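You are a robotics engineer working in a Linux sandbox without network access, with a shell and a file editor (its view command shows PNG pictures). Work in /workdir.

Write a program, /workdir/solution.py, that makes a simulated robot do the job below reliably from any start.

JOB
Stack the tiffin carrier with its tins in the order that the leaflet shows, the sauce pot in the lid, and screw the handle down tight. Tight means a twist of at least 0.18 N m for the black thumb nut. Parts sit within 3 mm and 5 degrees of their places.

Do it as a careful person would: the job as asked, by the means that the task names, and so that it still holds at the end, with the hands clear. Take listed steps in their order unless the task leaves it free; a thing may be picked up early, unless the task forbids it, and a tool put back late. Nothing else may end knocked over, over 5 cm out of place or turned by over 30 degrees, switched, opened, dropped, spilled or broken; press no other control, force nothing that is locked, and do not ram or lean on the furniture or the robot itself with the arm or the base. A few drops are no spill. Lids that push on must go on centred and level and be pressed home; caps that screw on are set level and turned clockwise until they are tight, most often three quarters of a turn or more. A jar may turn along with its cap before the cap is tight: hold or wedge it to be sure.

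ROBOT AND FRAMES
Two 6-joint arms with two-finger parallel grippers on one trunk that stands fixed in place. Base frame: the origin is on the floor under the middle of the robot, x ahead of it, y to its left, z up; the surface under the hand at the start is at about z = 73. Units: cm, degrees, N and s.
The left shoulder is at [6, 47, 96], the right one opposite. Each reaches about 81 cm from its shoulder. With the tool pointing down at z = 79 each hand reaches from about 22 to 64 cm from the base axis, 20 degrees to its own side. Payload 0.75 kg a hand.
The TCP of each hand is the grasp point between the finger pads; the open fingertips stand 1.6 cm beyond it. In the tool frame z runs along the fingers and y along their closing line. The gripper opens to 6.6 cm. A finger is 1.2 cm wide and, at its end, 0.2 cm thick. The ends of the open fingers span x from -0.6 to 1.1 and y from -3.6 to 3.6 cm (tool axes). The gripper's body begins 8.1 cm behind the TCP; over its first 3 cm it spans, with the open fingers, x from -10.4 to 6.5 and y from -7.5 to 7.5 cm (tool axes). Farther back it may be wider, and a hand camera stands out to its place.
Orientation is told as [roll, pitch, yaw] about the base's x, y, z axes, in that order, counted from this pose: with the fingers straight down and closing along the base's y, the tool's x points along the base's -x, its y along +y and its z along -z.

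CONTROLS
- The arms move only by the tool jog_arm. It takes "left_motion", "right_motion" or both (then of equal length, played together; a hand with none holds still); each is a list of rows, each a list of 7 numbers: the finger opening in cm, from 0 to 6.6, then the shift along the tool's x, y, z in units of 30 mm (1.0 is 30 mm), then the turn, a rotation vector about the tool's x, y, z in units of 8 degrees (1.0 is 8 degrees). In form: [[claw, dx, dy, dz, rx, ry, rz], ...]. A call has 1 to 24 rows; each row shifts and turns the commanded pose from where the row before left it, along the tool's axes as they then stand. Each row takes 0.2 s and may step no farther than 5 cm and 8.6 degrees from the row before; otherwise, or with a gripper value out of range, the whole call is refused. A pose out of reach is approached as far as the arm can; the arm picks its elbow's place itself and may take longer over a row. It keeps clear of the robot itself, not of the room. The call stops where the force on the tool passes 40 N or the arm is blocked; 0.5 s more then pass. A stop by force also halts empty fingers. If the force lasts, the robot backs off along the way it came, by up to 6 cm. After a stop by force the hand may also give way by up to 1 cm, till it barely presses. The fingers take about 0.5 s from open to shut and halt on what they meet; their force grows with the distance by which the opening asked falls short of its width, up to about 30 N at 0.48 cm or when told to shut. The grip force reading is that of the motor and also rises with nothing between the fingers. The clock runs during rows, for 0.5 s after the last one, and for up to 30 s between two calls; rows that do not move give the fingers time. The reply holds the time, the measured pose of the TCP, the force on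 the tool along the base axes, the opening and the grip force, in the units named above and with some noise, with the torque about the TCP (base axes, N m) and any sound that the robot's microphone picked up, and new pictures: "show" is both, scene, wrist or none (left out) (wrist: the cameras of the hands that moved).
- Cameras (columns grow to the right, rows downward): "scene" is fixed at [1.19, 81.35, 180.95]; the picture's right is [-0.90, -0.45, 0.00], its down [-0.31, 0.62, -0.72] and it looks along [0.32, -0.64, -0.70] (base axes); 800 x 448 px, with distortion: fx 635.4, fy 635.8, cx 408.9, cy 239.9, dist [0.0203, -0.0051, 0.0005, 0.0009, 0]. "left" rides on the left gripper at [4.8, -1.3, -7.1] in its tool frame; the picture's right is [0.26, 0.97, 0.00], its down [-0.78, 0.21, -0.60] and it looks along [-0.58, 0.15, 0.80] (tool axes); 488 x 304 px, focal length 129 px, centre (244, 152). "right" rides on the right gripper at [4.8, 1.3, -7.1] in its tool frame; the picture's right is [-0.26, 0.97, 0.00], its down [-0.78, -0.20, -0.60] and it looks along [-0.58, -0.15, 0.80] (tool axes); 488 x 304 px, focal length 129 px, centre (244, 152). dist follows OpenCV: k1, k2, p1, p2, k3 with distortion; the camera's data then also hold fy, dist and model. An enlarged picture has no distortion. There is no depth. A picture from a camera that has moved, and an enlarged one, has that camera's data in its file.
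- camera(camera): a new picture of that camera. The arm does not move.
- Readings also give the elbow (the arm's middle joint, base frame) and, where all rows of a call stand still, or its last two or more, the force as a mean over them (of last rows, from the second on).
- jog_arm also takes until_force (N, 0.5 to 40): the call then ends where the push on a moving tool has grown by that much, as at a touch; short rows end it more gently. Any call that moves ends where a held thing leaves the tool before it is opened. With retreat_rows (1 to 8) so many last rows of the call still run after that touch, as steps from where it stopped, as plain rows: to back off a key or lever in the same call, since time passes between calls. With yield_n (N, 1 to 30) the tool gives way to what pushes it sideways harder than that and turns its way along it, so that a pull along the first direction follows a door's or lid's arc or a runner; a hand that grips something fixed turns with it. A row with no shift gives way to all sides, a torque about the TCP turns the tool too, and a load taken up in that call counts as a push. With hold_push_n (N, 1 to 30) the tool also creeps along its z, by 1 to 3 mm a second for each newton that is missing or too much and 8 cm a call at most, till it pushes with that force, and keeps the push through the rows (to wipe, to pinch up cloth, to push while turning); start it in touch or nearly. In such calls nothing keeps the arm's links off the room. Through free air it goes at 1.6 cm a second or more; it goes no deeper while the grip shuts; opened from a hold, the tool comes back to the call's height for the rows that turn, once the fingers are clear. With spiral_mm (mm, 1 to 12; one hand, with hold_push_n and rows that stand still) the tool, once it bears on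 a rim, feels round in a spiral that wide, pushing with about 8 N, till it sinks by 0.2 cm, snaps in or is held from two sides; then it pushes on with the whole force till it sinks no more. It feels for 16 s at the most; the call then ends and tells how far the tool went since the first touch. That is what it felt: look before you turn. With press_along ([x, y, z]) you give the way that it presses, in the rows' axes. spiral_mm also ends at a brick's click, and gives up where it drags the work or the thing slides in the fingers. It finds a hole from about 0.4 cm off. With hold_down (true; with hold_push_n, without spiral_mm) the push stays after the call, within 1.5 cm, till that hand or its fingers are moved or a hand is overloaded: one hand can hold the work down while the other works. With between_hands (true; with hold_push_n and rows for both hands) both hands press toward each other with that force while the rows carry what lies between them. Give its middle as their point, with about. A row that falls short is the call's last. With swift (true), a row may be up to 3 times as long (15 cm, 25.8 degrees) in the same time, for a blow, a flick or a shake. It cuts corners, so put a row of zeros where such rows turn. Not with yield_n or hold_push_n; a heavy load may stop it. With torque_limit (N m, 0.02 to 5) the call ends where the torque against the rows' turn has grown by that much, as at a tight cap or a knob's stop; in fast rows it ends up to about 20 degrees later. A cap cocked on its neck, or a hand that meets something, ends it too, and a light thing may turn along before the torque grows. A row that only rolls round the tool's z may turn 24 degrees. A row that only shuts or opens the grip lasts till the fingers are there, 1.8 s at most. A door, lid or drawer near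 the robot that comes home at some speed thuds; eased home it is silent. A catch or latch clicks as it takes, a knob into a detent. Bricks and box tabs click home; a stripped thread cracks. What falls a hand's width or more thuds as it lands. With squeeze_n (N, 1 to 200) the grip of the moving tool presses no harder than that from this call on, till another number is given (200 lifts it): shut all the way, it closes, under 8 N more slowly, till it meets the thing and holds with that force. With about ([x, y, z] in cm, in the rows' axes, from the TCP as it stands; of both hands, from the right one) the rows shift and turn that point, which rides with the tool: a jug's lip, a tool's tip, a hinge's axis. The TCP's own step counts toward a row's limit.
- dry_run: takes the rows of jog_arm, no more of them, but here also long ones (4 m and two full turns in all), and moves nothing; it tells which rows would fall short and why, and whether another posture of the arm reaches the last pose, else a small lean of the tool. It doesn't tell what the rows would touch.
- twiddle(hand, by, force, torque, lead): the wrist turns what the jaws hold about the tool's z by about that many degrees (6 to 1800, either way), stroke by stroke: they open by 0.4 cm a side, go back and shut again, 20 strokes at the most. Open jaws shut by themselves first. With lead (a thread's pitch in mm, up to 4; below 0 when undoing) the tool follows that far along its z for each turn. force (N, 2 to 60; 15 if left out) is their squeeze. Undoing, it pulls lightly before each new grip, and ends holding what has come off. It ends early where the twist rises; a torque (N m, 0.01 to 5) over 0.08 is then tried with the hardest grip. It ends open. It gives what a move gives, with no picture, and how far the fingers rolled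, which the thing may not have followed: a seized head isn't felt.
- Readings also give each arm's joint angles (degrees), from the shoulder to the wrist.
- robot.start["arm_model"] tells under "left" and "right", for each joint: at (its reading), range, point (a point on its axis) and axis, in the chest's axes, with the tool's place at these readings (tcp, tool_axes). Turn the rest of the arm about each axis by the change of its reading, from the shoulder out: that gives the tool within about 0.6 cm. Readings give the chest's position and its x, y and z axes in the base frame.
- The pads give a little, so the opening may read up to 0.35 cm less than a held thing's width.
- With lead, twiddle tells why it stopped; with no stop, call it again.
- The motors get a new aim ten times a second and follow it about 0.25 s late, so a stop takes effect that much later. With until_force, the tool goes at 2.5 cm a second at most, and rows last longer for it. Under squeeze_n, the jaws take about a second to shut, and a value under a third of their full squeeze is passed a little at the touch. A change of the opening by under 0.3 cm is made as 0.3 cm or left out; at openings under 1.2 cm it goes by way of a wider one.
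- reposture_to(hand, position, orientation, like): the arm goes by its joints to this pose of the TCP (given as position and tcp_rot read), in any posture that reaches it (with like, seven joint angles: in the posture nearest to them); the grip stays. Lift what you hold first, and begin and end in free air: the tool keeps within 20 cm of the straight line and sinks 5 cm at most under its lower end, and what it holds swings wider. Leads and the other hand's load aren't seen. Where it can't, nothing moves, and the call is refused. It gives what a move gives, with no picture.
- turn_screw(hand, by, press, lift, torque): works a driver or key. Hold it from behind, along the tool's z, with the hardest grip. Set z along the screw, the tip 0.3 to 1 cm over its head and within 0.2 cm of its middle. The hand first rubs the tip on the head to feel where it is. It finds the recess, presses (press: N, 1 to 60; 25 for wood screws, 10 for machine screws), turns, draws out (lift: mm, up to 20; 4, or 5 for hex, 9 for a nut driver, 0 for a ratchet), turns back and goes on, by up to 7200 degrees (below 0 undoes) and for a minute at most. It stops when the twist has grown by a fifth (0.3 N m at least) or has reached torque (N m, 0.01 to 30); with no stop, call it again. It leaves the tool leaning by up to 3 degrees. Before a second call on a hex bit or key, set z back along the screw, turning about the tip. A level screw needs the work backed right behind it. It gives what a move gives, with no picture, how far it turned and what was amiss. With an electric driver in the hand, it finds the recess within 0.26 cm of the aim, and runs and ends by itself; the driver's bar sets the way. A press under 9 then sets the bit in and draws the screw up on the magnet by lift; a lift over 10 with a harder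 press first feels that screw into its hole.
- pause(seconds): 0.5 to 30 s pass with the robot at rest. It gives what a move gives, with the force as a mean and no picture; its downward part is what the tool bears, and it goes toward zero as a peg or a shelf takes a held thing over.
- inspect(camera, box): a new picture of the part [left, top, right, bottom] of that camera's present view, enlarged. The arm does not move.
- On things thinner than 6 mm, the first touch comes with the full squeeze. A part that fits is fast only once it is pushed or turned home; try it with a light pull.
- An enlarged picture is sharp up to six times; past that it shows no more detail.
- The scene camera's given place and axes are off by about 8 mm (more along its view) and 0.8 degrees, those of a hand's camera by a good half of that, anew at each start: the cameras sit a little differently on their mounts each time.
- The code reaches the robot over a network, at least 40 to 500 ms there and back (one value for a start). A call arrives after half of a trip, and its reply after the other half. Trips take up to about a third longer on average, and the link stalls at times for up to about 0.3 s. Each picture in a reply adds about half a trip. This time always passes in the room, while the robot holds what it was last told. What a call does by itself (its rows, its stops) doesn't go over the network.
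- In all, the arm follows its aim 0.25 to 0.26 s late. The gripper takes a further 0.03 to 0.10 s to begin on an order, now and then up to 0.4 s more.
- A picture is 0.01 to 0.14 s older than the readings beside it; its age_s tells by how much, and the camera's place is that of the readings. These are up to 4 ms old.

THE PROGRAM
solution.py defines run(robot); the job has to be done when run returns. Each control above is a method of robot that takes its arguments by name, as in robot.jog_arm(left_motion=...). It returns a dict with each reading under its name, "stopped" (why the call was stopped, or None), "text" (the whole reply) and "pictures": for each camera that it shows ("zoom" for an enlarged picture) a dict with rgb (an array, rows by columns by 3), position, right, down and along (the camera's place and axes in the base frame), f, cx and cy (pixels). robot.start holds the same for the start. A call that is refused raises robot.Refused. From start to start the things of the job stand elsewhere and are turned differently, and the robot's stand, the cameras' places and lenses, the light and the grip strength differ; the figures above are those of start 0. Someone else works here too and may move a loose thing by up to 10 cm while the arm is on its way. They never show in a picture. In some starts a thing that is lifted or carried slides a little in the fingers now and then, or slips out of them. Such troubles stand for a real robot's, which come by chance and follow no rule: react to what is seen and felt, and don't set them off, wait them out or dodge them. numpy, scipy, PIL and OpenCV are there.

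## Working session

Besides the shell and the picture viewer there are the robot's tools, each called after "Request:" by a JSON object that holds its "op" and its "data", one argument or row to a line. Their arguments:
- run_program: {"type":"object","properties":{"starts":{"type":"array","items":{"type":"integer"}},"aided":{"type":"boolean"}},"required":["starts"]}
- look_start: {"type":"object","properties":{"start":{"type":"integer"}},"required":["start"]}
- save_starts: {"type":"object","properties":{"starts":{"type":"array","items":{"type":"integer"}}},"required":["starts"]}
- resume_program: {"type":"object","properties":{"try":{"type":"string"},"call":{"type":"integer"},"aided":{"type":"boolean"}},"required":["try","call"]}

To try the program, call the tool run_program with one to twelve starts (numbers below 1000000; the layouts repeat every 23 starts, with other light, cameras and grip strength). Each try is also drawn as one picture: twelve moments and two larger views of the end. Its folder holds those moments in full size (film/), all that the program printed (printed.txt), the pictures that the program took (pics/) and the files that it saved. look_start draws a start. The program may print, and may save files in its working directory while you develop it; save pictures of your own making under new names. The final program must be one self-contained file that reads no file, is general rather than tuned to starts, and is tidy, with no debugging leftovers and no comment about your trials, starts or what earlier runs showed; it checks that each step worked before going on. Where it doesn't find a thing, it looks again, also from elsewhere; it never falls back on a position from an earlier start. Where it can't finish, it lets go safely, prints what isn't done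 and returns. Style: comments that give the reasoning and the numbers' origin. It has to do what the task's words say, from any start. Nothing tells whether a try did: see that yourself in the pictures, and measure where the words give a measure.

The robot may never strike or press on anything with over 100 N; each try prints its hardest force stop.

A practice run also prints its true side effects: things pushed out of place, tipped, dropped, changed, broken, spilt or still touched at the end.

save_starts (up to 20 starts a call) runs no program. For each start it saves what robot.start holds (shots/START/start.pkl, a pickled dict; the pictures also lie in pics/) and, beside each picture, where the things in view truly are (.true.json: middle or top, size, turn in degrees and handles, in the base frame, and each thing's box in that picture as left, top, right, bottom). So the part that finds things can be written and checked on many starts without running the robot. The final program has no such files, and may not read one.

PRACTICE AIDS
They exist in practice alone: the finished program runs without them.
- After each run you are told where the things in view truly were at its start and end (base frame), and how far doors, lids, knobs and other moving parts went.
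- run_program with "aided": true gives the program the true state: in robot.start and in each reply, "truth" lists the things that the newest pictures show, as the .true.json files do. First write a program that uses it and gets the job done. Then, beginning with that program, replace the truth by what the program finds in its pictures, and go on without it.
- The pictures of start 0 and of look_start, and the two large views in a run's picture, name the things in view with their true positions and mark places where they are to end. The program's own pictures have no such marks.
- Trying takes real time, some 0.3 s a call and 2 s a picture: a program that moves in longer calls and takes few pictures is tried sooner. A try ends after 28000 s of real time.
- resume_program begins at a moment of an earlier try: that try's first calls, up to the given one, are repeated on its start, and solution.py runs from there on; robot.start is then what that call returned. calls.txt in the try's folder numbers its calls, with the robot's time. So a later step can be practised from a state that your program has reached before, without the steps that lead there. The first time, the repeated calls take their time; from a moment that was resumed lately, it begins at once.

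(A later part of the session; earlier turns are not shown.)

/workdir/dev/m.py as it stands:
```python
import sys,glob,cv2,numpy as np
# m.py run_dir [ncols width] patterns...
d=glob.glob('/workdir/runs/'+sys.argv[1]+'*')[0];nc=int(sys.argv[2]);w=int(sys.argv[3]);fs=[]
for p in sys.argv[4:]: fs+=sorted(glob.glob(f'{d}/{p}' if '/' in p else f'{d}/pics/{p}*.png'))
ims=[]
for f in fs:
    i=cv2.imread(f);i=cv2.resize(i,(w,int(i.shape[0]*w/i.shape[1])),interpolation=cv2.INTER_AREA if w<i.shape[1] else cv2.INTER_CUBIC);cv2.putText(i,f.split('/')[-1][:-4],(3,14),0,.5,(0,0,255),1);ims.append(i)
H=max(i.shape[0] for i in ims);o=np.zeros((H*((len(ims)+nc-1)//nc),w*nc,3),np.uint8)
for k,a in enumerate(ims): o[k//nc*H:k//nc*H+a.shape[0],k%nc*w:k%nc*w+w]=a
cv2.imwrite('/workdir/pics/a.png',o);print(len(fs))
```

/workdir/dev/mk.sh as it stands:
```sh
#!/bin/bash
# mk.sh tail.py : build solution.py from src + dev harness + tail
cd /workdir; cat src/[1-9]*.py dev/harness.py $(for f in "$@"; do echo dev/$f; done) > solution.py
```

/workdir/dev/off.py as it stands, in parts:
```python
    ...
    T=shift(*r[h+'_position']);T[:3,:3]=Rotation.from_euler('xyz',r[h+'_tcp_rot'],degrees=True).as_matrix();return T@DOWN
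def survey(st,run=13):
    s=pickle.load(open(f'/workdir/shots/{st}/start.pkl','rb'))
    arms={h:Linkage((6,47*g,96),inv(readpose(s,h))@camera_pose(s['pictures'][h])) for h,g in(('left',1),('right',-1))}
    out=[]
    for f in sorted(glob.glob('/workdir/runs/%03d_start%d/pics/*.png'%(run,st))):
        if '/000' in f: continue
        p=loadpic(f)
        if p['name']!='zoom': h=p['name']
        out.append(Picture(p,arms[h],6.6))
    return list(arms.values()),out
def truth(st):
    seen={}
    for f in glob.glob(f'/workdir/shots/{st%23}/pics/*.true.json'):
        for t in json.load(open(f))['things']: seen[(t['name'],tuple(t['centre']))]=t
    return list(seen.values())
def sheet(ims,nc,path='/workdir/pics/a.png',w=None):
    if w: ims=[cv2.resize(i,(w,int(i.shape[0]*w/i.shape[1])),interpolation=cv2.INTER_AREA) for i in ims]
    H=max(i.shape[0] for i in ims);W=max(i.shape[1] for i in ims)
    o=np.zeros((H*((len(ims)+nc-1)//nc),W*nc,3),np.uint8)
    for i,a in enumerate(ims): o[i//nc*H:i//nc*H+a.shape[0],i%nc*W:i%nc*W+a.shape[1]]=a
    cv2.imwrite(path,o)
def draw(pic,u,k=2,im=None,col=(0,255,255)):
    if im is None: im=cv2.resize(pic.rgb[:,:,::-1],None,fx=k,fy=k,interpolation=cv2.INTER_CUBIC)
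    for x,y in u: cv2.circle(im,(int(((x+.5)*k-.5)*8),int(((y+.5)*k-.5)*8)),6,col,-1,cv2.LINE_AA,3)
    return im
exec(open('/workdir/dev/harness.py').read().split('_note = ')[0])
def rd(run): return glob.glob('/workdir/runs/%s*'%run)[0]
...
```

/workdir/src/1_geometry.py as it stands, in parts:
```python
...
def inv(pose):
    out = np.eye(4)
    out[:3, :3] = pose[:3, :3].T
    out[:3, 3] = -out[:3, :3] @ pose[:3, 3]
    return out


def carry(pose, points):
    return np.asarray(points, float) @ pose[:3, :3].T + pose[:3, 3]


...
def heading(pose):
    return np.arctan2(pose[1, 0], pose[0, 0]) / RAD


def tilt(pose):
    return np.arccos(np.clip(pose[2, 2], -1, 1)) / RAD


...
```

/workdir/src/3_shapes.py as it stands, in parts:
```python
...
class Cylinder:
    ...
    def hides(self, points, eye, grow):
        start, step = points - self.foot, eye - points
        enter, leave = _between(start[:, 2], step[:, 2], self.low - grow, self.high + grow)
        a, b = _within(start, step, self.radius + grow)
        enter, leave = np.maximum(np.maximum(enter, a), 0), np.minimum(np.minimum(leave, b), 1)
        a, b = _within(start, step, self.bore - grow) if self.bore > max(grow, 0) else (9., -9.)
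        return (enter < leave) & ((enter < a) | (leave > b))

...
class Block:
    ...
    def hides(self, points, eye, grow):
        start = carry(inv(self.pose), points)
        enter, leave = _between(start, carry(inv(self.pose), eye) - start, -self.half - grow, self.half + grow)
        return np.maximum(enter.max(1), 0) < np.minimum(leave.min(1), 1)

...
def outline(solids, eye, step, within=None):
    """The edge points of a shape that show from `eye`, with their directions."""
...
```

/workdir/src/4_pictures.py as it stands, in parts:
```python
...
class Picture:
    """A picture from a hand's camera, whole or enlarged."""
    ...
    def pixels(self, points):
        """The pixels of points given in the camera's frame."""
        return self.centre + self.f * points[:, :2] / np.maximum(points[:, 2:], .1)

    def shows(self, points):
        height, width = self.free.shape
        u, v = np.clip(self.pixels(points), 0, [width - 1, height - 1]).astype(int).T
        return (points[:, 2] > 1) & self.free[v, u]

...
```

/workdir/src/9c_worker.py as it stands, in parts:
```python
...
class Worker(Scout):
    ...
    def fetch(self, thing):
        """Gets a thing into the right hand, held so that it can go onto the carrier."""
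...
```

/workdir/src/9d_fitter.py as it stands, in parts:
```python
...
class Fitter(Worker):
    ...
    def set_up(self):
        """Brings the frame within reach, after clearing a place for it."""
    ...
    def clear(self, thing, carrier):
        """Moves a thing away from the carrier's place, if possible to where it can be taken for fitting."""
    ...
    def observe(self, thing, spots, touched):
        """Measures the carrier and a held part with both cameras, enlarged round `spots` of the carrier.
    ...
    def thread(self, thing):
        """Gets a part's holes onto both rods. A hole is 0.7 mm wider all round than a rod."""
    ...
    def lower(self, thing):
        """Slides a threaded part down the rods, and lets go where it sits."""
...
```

View /workdir/pics/a.png

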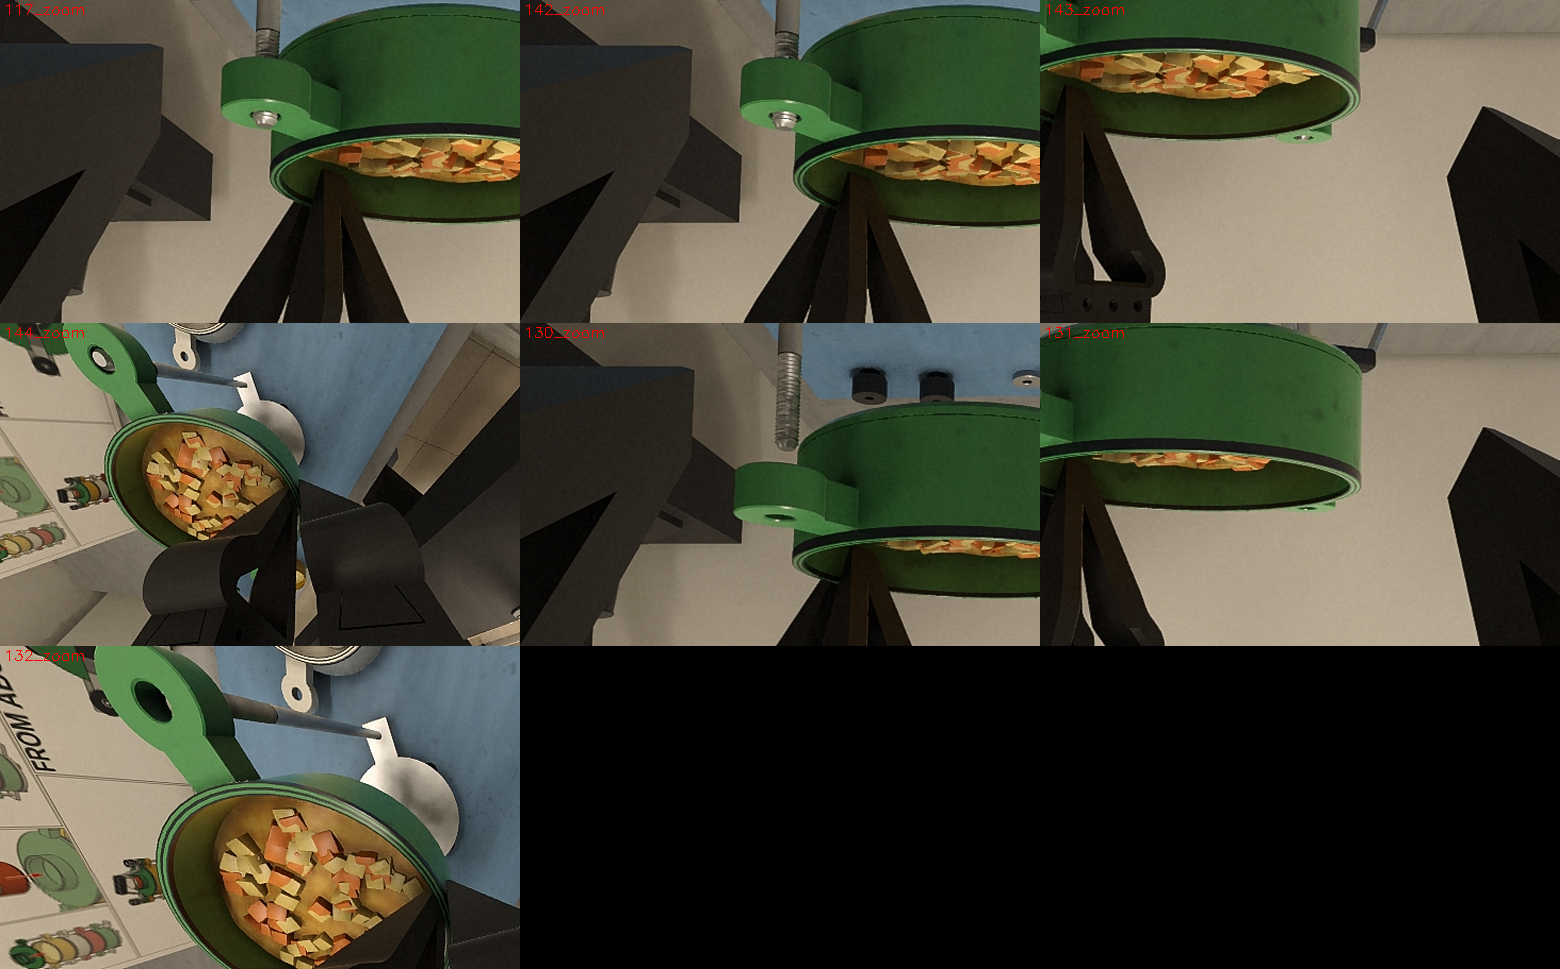

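```bash
cd /workdir && python dev/m.py 023 3 520 093 096 116 118 119 123 126 129 141
```

```text
9
```

View /workdir/pics/a.png

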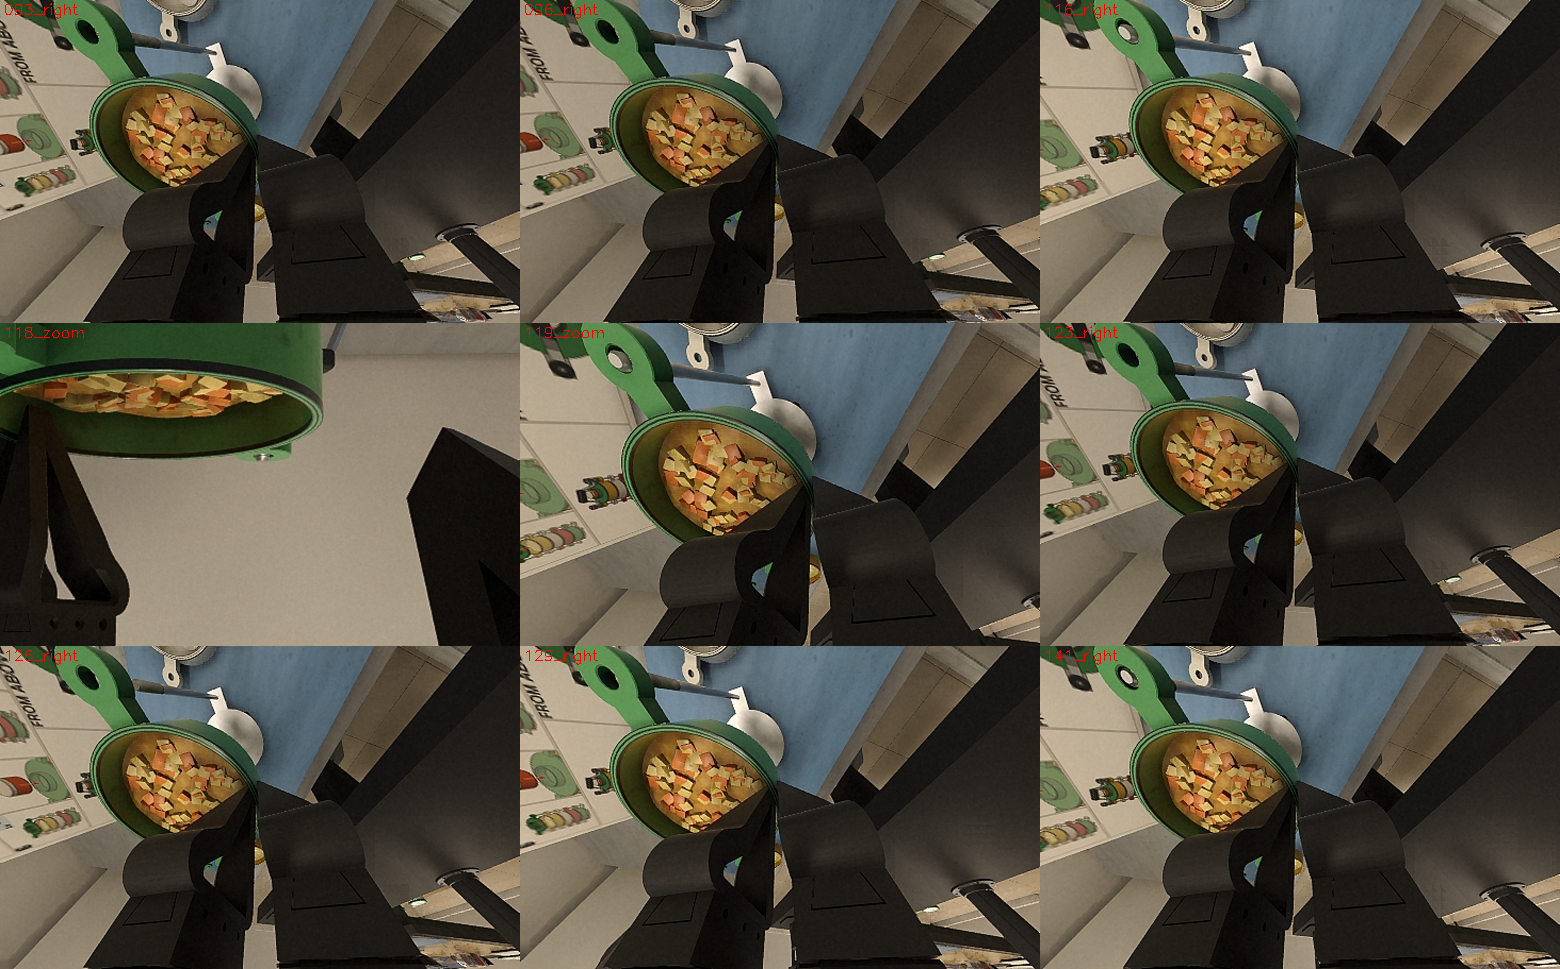

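```bash
cd /workdir && rm -rf runs/00[3-9]* runs/01[0-2]* runs/01[4-9]* runs/02[0-2]* && cat > dev/harness.py <<'E'
import pickle, time, sys, os, glob, traceback
np.set_printoptions(precision=2, suppress=True, linewidth=200, legacy="1.25")
class Counted:
    def __init__(s, robot, n=0): s.r, s.n, s.start, s.Refused, s.last = robot, n, robot.start, robot.Refused, robot.start
    def __getattr__(s, k):
        f = getattr(s.r, k)
        def call(**a):
            s.last = f(**a); s.n += 1
            if k in ('camera', 'inspect'):
                os.makedirs('rep', exist_ok=True)
                for name, p in s.last['pictures'].items():
                    cv2.imwrite('rep/%04d_%s.png' % (s.n, name), p['rgb'][:, :, ::-1]); pickle.dump({q: v for q, v in p.items() if q != 'rgb'}, open('rep/%04d_%s.pkl' % (s.n, name), 'wb'))
            else: open('moves.txt', 'a').write('%d %s %s\n' % (s.n, k, s.last['text'].replace('\n', ' | ')))
            return s.last
        return call
class _P(pickle.Pickler):
    def persistent_id(s, o):
        if isinstance(o, Counted): return 'robot'
        if isinstance(o, type) and o.__name__ in globals() and globals()[o.__name__] is o and o.__module__ == Counted.__module__: return 'c:' + o.__name__
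        if isinstance(o, dict) and 'pictures' in o: return 'reply'
        if o is Grasp: return 'c:Grasp'
def save(job, tag='', extra=None, name='state'):
    rb = job.arms[0].robot; os.makedirs('rep', exist_ok=True)
    with open(f'rep/{name}_{rb.n}.pkl', 'wb') as f: _P(f).dump((job, extra))
    if tag: print('SAVED', rb.n, tag)
def load(robot, path, cls=None, extra=False):
    rb = Counted(robot, int(path.split('_')[-1][:-4])) if hasattr(robot, 'Refused') else robot
    class U(pickle.Unpickler):
        def persistent_load(s, p): return rb if p == 'robot' else getattr(robot, 'start', {}) if p == 'reply' else globals().get(p[2:], Fitter)
    job, e = U(open(path, 'rb')).load()
    if cls: job.__class__ = cls
    return (job, e) if extra else job
def resume(robot, run, n, cls=None): return load(robot, glob.glob(f'/workdir/runs/{run}*/rep/state_{n}.pkl')[0], cls)
def debug(*a): print(NOW(), *[round(float(x), 2) if isinstance(x, (float, np.floating)) else x for x in a])
_rb = [None]
def NOW(): return '[%s]' % (_rb[0].n if _rb[0] else '')
_init = Counted.__init__
def _i2(s, *a): _init(s, *a); _rb[0] = s
Counted.__init__ = _i2
def pp(T): return '%s h%.1f t%.1f' % (T[:3, 3], heading(T), tilt(T))
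#ONLINE
def _wrap(cls, name):
    f = getattr(cls, name)
    def g(self, *a, **k):
        save(self, '', (a, k), name)
        return f(self, *a, **k)
    setattr(cls, name, g)
for _n in ('observe', 'pick', 'check_seat', 'examine', 'seek'):
    for _c in (Scout, Worker, Fitter):
        if _n in _c.__dict__: _wrap(_c, _n)
E
python - <<'E'
s=open('/workdir/dev/off.py').read()
s=s[:s.index("exec(open('/workdir/dev/harness")]
s=s[:s.index('def survey')]+s[s.index('def truth'):]
s+='''exec(open('/workdir/dev/harness.py').read().split('#ONLINE')[0])
def rd(run): return glob.glob('/workdir/runs/%s*'%run)[0]
def rep(run,n):
    f=glob.glob('%s/rep/%04d_*.png'%(rd(run),n))[0];p=pickle.load(open(f[:-4]+'.pkl','rb'));p['rgb']=cv2.imread(f)[:,:,::-1].copy();return f.split('_')[-1][:-4],p
class Replay:
    def __init__(s,run,n): s.run,s.n=run,n
    def camera(s,**k):
        s.n+=1;name,p=rep(s.run,s.n);return {'pictures':{name:p}}
    inspect=camera
def replay(run,name,n):
    job,(a,k)=load(Replay(run,n),'%s/rep/%s_%d.pkl'%(rd(run),name,n),extra=True);return job,a,k
SEEN=[]
_pi=Picture.__init__
def _p2(s,*a): _pi(s,*a);SEEN.append(s)
Picture.__init__=_p2
def overlay(W,p,things,k=2,im=None,col=(0,255,255)):
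    for t in things:
        P=inv(p.camera())@t.pose;pts=outline(t.solids,inv(P)[:3,3],max(.08,4*np.linalg.norm(P[:3,3])/p.f/k),lambda x:p.shows(carry(P,x)))[0]
        for o in W.things:
            if o not in(t,W.board):
                for s in o.solids: pts=pts[~s.hides(carry(inv(o.pose)@t.pose,pts),carry(inv(o.pose),p.camera()[:3,3]),0.)]
        im=draw(p,p.pixels(carry(P,pts)),k,im,col)
    return im
'''
open('/workdir/dev/off.py','w').write(s)
s=open('/workdir/dev/m.py').read()
s=s.replace("f'{d}/pics/{p}*.png'","f'{d}/rep/{p.zfill(4) if p.isdigit() else p}*.png'")
open('/workdir/dev/m.py','w').write(s)
E
cat > dev/r1.py <<'E'
def run(robot):
    job=Fitter(Counted(robot));t0=time.time()
    job.survey();save(job,'surveyed')
    job.set_up();save(job,'set up')
    for n in ('green tin','red tin'):
        t=job.part[n];job.fetch(t);save(job,'fetched '+n);job.thread(t);save(job,'threaded '+n);job.lower(t);save(job,'lowered '+n)
    print('real',time.time()-t0)
E
dev/mk.sh r1.py
```

```text
(no output)
```

Request:
{"op": "run_program", "data": {
  "starts": [5],
  "aided": true
}}

```text
start 5: the program ran to its end; ended at 270 s after 185 calls; force stops 0; side effects: none; picture: runs/024_start5/film.png
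truly, at the start (base frame, cm): green enamel tin middle [38.0, -26.8, 75.6], turned -90.0 degrees; red enamel tin middle [53.5, 14.2, 75.6], turned -90.0 degrees; white enamel tin middle [53.5, -26.8, 75.6], turned -90.0 degrees; yellow enamel tin middle [32.9, 17.9, 75.6], turned 98.0 degrees; carrier lid middle [51.8, 36.0, 74.6], turned -157.0 degrees; orange sauce pot middle [37.8, 34.1, 75.1], turned -163.0 degrees; carrier handle middle [51.4, -48.8, 76.4], turned -21.0 degrees; black thumb nut middle [37.8, -45.9, 74.8], turned 65.0 degrees; black thumb nut middle [32.9, -45.1, 74.8], turned -177.0 degrees; carrier frame middle [47.5, -6.3, 83.0], turned -90.0 degrees; blue prep board middle [44.5, -6.3, 73.4], turned -90.0 degrees; tiffin leaflet middle [74.8, -8.6, 86.3], turned -91.0 degrees
truly, at the end (base frame, cm): green enamel tin middle [43.9, -12.6, 76.4], turned -58.0 degrees; red enamel tin middle [43.9, -12.6, 80.0], turned -57.0 degrees; white enamel tin middle [53.5, -26.8, 75.6], turned -90.0 degrees; yellow enamel tin middle [32.9, 17.9, 75.6], turned 98.0 degrees; carrier lid middle [51.8, 36.0, 74.6], turned -157.0 degrees; orange sauce pot middle [37.8, 34.1, 75.1], turned -163.0 degrees; carrier handle middle [51.4, -48.8, 76.4], turned -21.0 degrees; black thumb nut middle [37.8, -45.9, 74.8], turned 65.0 degrees; black thumb nut middle [32.9, -45.1, 74.8], turned -177.0 degrees; carrier frame middle [43.9, -12.6, 83.0], turned -57.0 degrees; blue prep board middle [44.5, -6.3, 73.4], turned -90.0 degrees; tiffin leaflet middle [74.8, -8.6, 86.3], turned -91.0 degrees
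0.8 2.6]
[129] confirm red tin 0.85 moved 0.18 [32.01 -4.39 73.78] h14.6 t0.1
[134] confirm red tin 0.9 moved 0.44 [32.13 -4.53 73.8 ] h15.9 t0.1
[136] confirm red tin 0.9 moved 0.04 [32.14 -4.52 73.81] h15.8 t0.1
[141] at red tin [-0.03  0.03  0.03 -0.06 -0.29 -0.16] [ 3.   5.4 -3.6]
[142] shut 0.29 0.26 [-0.2   0.09 -0.02  0.1   0.19  0.34]
[144] track red tin 0.93 [-0.1  -0.08 -0.09 -0.57 -0.42  0.56]
SAVED 144 fetched red tin
[149] confirm frame 0.84 moved 0.47 [ 43.99 -13.27  73.33] h122.8 t0.4
[152] frame [0.83 0.8 ] [ 44.04 -12.99  73.4 ] h122.9 t0.2
[152] track red tin 0.92 [ 0.02 -0.08  0.12 -0.18 -0.07 -0.11]
[152] zooms [] [ 44.02 -13.02  73.42] h122.9 t0.2 holes [-0.68 -0.09 14.69 -0.68  0.18 14.18]
[155] frame [0.82 0.81] [ 44.02 -13.01  73.44] h122.8 t0.2
[155] track red tin 0.91 [ 0.    0.02 -0.01  0.06  0.01 -0.02]
[158] zooms [0.91 0.83 0.79 0.82 0.73] [ 44.02 -12.99  73.47] h122.6 t0.1 holes [-1.1   0.66  6.85 -1.1  -0.16  6.21]
[160] trimmed 0.04 [-0.23  0.31  5.98 -0.23  0.26  4.83] 160
[161] plunged [-0.17  0.68 -3.1  -0.17  0.87 -3.91]
[162] down [  0.65  -0.01 -14.82   0.65   0.63 -15.46]
[164] frame [0.77 0.8 ] [ 44.02 -12.95  73.53] h122.4 t0.2
[164] track red tin 0.91 [ 0.05  0.07 -0.03 -0.5  -1.98 -0.37]
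[167] zooms [0.95 0.74 0.75 0.84 0.77 0.89] [ 44.01 -12.94  73.57] h122.5 t0.1 holes [  0.4    0.14 -13.41   0.53   0.72 -19.48]
SAVED 167 threaded red tin
[168] lower [ -0.01  -0.09 -35.18  -0.01  -0.2  -35.65] [ 0.7  1.  -0.6]
[169] lower [  0.01   0.11 -55.18   0.01  -0.1  -55.7 ] [ 1.3  0.7 -0.1]
[170] lower [  0.11   0.09 -76.71   0.11   0.32 -77.2 ] [-1.9 -1.8 -0.2]
[171] lower [ -0.15  -1.04 -95.05  -0.15  -0.92 -95.09] [0.8 0.5 0.1]
[172] lower [  -0.14   -0.79 -113.77   -0.14   -1.   -113.59] [1.  0.6 0.7]
[174] frame [0.76 0.87] [ 44.   -12.89  73.59] h122.0 t0.9
[174] track red tin 0.91 [ 0.02 -0.01 -0.02 -0.   -0.36  0.17]
[174] zooms [] [ 43.99 -12.9   73.58] h122.0 t0.9 holes [  -0.89    1.01 -113.11   -0.88   -0.17 -114.43]
[176] seated [-0.01 -0.11  0.32 -0.35 -0.14 -0.04] [-8.4 -7.3 12.7]
[178] frame [0.74 0.85] [ 43.98 -12.91  73.59] h122.0 t1.0
[178] track red tin 0.93 [-0.02  0.    0.   -0.06 -0.06  0.2 ]
[181] zooms [0.49 0.96 0.78 0.97 0.87 0.82] [ 44.02 -12.91  73.6 ] h122.0 t1.0 holes [  -0.32    1.09 -116.74   -0.31   -0.02 -117.16]
[181] seated [-0.02  0.01  0.33 -1.07 -0.17  0.43]
[185] released [0.75 0.91 0.84 0.94] [ 0.   -0.04  0.36 -0.81 -0.18 -0.05]
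SAVED 185 lowered red tin
real 308.0462908744812
```

```bash
cd /workdir && sed -n 26,75p runs/024_start5/printed.txt | grep -v lower | cut -c1-170; python dev/m.py 024 3 520 177 178 179 180 181 184; grep "^176 " runs/024_start5/moves.txt
```

```text
[66] track green tin 0.86 [-0.2   0.11 -0.19 -3.56  1.7   2.28]
SAVED 66 fetched green tin
[70] confirm frame 0.87 moved 0.16 [ 44.05 -12.83  73.8 ] h122.0 t0.1
[73] frame [0.88 0.9 ] [ 44.04 -12.8   73.81] h122.0 t0.1
[73] track green tin 0.94 [ 1.45  0.29  0.25  0.8  -1.16 -8.96]
[73] zooms [] [ 44.04 -12.8   73.81] h122.0 t0.1 holes [-5.81 14.19 16.   -3.81 -9.92 13.81]
[76] frame [0.82 0.88] [ 44.04 -12.82  73.8 ] h122.1 t0.0
[76] track green tin 0.88 [-1.03 -0.42  0.09  1.95 -0.88  6.46]
[79] zooms [0.84 0.96 0.86 0.8  0.63] [ 44.06 -12.83  73.79] h122.0 t0.0 holes [  3.53 -12.46   8.22   4.67   5.73   5.9 ]
[82] trimmed 0.03 [-0.26 -0.24  3.63 -0.14  0.22  9.44] 82
[83] plunged [-0.34 -0.02 -6.58 -0.2   0.41 -0.16]
[84] down [ -0.54   0.51 -17.29  -0.39   0.63 -10.57]
[86] frame [0.84 0.87] [ 44.05 -12.82  73.75] h122.1 t0.2
[86] track green tin 0.88 [ 0.1   0.21  0.11 -0.18 -0.7   0.68]
[89] zooms [0.86 0.92 0.77 0.78 0.92] [ 44.04 -12.82  73.75] h122.0 t0.1 holes [  0.23  -1.08 -15.93   0.32   0.36 -10.86]
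SAVED 89 threaded green tin
[98] frame [0.77 0.75] [ 44.04 -12.83  73.76] h122.3 t0.4
[98] track green tin 0.94 [-0.02  0.07 -0.13 -0.02  0.39 -0.28]
[98] zooms [] [ 44.03 -12.82  73.75] h122.3 t0.4 holes [  -0.27    0.15 -146.63   -0.25    0.73 -144.4 ]
[100] seated [ 0.08  0.03  0.02  0.1  -0.06 -0.03] [-4.7 -3.6  8.4]
[102] frame [0.77 0.94] [ 43.99 -12.85  73.76] h122.0 t0.3
[102] track green tin 0.86 [ 0.05  0.03 -0.07 -1.17 -0.35  0.03]
[105] zooms [0.8  0.84 0.81 0.76 0.92 0.82] [ 44.   -12.83  73.8 ] h121.9 t0.3 holes [   0.03   -0.36 -155.09    0.03   -0.14 -154.4 ]
[105] seated [-0.01 -0.02 -0.05  0.13  0.27 -0.09]
[109] released [0.82 0.89 0.81 0.87] [-0.06  0.11 -0.08  1.16  1.17  0.18]
[109] relocate red tin left [31.71 -4.39 73.8 ] h15.0 t0.0 0.0
[111] confirm red tin 0.95 moved 0.05 [53.78 14.04 73.8 ] h89.8 t0.2
[113] confirm red tin 0.94 moved 0.03 [53.78 14.04 73.8 ] h89.8 t0.2
[115] at red tin [ 0.11 -0.04  0.06 -0.22 -0.14  0.12] [-1.8  1.5  1.1]
[116] shut 0.26 0.26 [ 0.12 -0.03  0.1  -0.42 -0.47  0.31]
[119] track red tin 0.95 [-0.19 -0.08 -0.04  1.37  0.14 -0.54]
[123] track red tin 0.81 [-0.05 -0.11 -0.1   0.21  0.3   1.09]
[125] put red tin [-0.13  0.06 -0.14  0.23 -0.09 -0.08] [1.3 0.8 2.6]
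[129] confirm red tin 0.85 moved 0.18 [32.01 -4.39 73.78] h14.6 t0.1
[134] confirm red tin 0.9 moved 0.44 [32.13 -4.53 73.8 ] h15.9 t0.1
[136] confirm red tin 0.9 moved 0.04 [32.14 -4.52 73.81] h15.8 t0.1
[141] at red tin [-0.03  0.03  0.03 -0.06 -0.29 -0.16] [ 3.   5.4 -3.6]
[142] shut 0.29 0.26 [-0.2   0.09 -0.02  0.1   0.19  0.34]
[144] track red tin 0.93 [-0.1  -0.08 -0.09 -0.57 -0.42  0.56]
SAVED 144 fetched red tin
[149] confirm frame 0.84 moved 0.47 [ 43.99 -13.27  73.33] h122.8 t0.4
[152] frame [0.83 0.8 ] [ 44.04 -12.99  73.4 ] h122.9 t0.2
6
176 jog_arm time: 262.7 | left_position: [44.92, 4.76, 97.49] | left_tcp_rot: [15.5, -47.4, -118.3] | left_ft_force: [0.9, -0.8, 0.1] | left_ft_torque: [0.0, 0.02, -0.04] | left_finger_gap: 6.54 | left_grip_force: 0.1 | left_joint angles: [33.7, 30.4, 0.0, 75.7, 51.9, 59.9, -99.5] | left_elbow: [22.91, 35.7, 118.91] | right_position: [39.17, -15.23, 81.92] | right_tcp_rot: [-1.0, 2.2, 124.5] | right_ft_force: [-8.4, -7.3, 12.7] | right_ft_torque: [-0.07, 0.11, -0.09] | right_finger_gap: 0.29 | right_grip_force: 32.2 | right_joint angles: [44.8, 31.5, 0.0, 92.1, -2.9, 55.9, -78.1] | right_elbow: [20.7, -32.4, 118.49] | right joints allow a turn about the tool's z of: [250.0, -90.0] | chest position: [-0.03, 0.0, 96.0] | chest axes: [[1.0, 0.0, 0.0003], [0.0, 1.0, 0.0], [-0.0003, 0.0, 1.0]]
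```

View /workdir/pics/a.png

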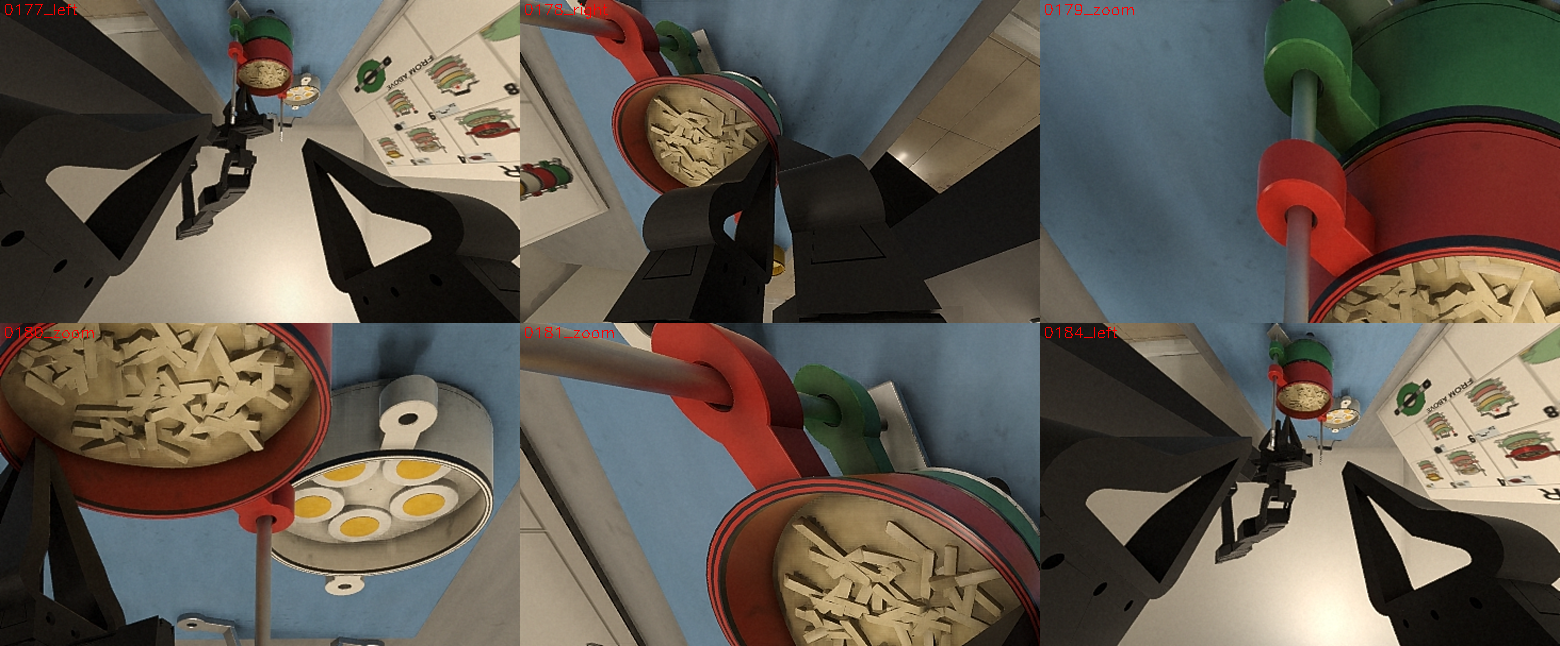

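```bash
cd /workdir/dev && cat > t7.py <<'E'
from off import *
ims=[]
for n in (71,74,84):
    job,a,k=replay('024','observe',n);SEEN.clear();job.observe(*a,**k)
    for p in SEEN:
        if p.arm is job.right and p.f<130: ims.append(overlay(job.world,p,[a[0],job.frame],2)[:440,:640])
ims.append(cv2.resize(rep('024',66)[1]['rgb'][:,:,::-1],None,fx=2,fy=2)[:440,:640])
sheet(ims,2)
E
python t7.py
```

```text
[] frame [0.88 0.9 ] [ 44.04 -12.8   73.81] h122.0 t0.1
[] track green tin 0.94 [ 1.45  0.29  0.25  0.8  -1.16 -8.96]
[] zooms [] [ 44.04 -12.8   73.81] h122.0 t0.1 holes [-5.81 14.19 16.   -3.81 -9.92 13.81]
[] frame [0.82 0.88] [ 44.04 -12.82  73.8 ] h122.1 t0.0
[] track green tin 0.88 [-1.03 -0.42  0.09  1.95 -0.88  6.46]
[] zooms [0.84 0.96 0.86 0.8  0.63] [ 44.06 -12.83  73.79] h122.0 t0.0 holes [  3.53 -12.46   8.22   4.67   5.73   5.9 ]
[] frame [0.84 0.87] [ 44.05 -12.82  73.75] h122.1 t0.2
[] track green tin 0.88 [ 0.1   0.21  0.11 -0.18 -0.7   0.68]
[] zooms [0.86 0.92 0.77 0.78 0.92] [ 44.04 -12.82  73.75] h122.0 t0.1 holes [  0.23  -1.08 -15.93   0.32   0.36 -10.86]
```

View /workdir/pics/a.png

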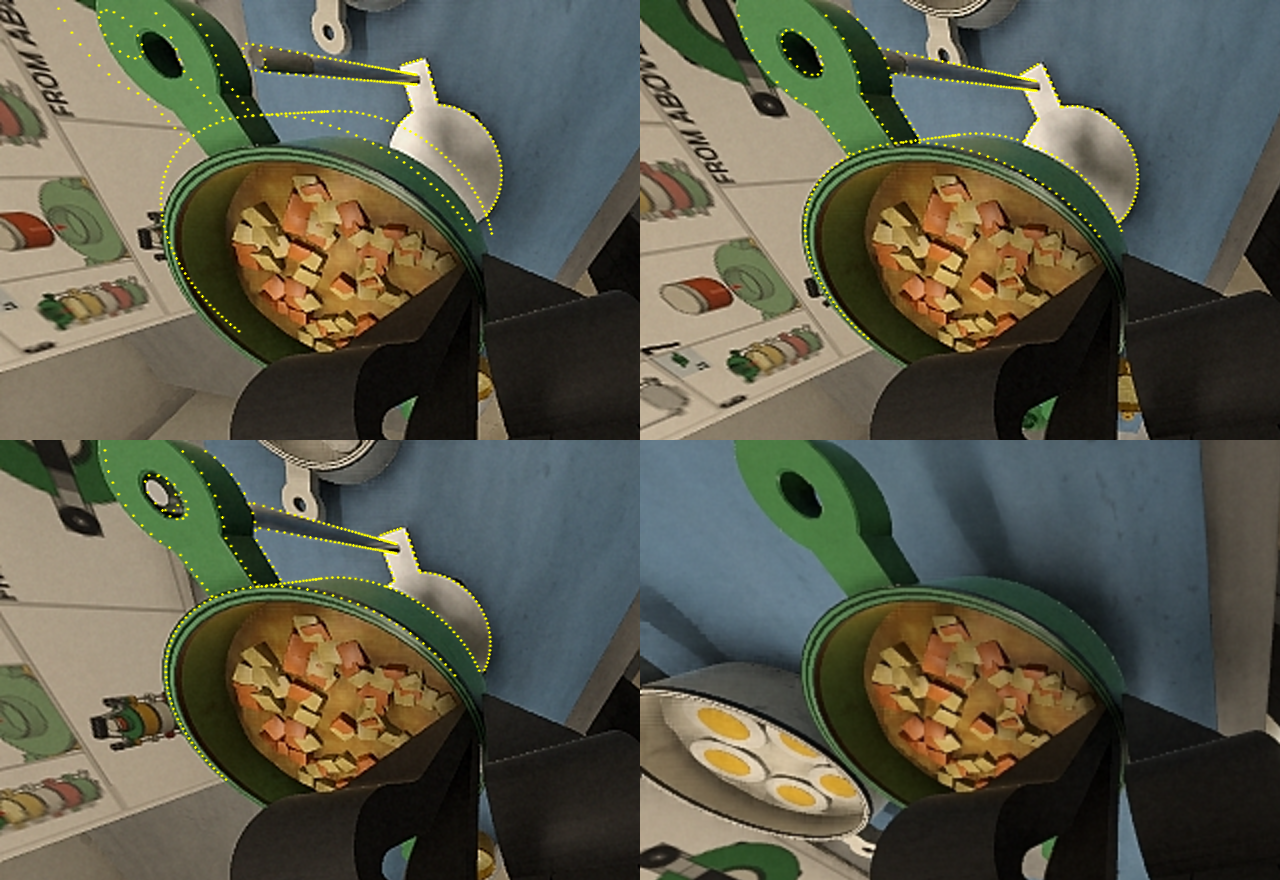

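```bash
cd /workdir/dev && cat > t7.py <<'E'
from off import *
ims=[]
job,a,k=replay('024','observe',153);SEEN.clear();job.observe(*a,**k)
for p in SEEN:
    if p.f>130: 
        ims.append(overlay(job.world,p,[a[0]],2))
ims.append(cv2.resize(SEEN[-1].rgb[:,:,::-1],None,fx=2,fy=2,interpolation=cv2.INTER_CUBIC))
print([i.shape for i in ims])
sheet(ims,2,w=800)
E
python t7.py
```

```text
[] frame [0.82 0.81] [ 44.02 -13.01  73.44] h122.8 t0.2
[] track red tin 0.91 [ 0.    0.02 -0.01  0.06  0.01 -0.02]
[] zooms [0.91 0.83 0.79 0.82 0.73] [ 44.02 -12.99  73.47] h122.6 t0.1 holes [-1.1   0.66  6.85 -1.1  -0.16  6.21]
[(608, 976, 3), (608, 976, 3), (608, 976, 3), (608, 976, 3)]
```

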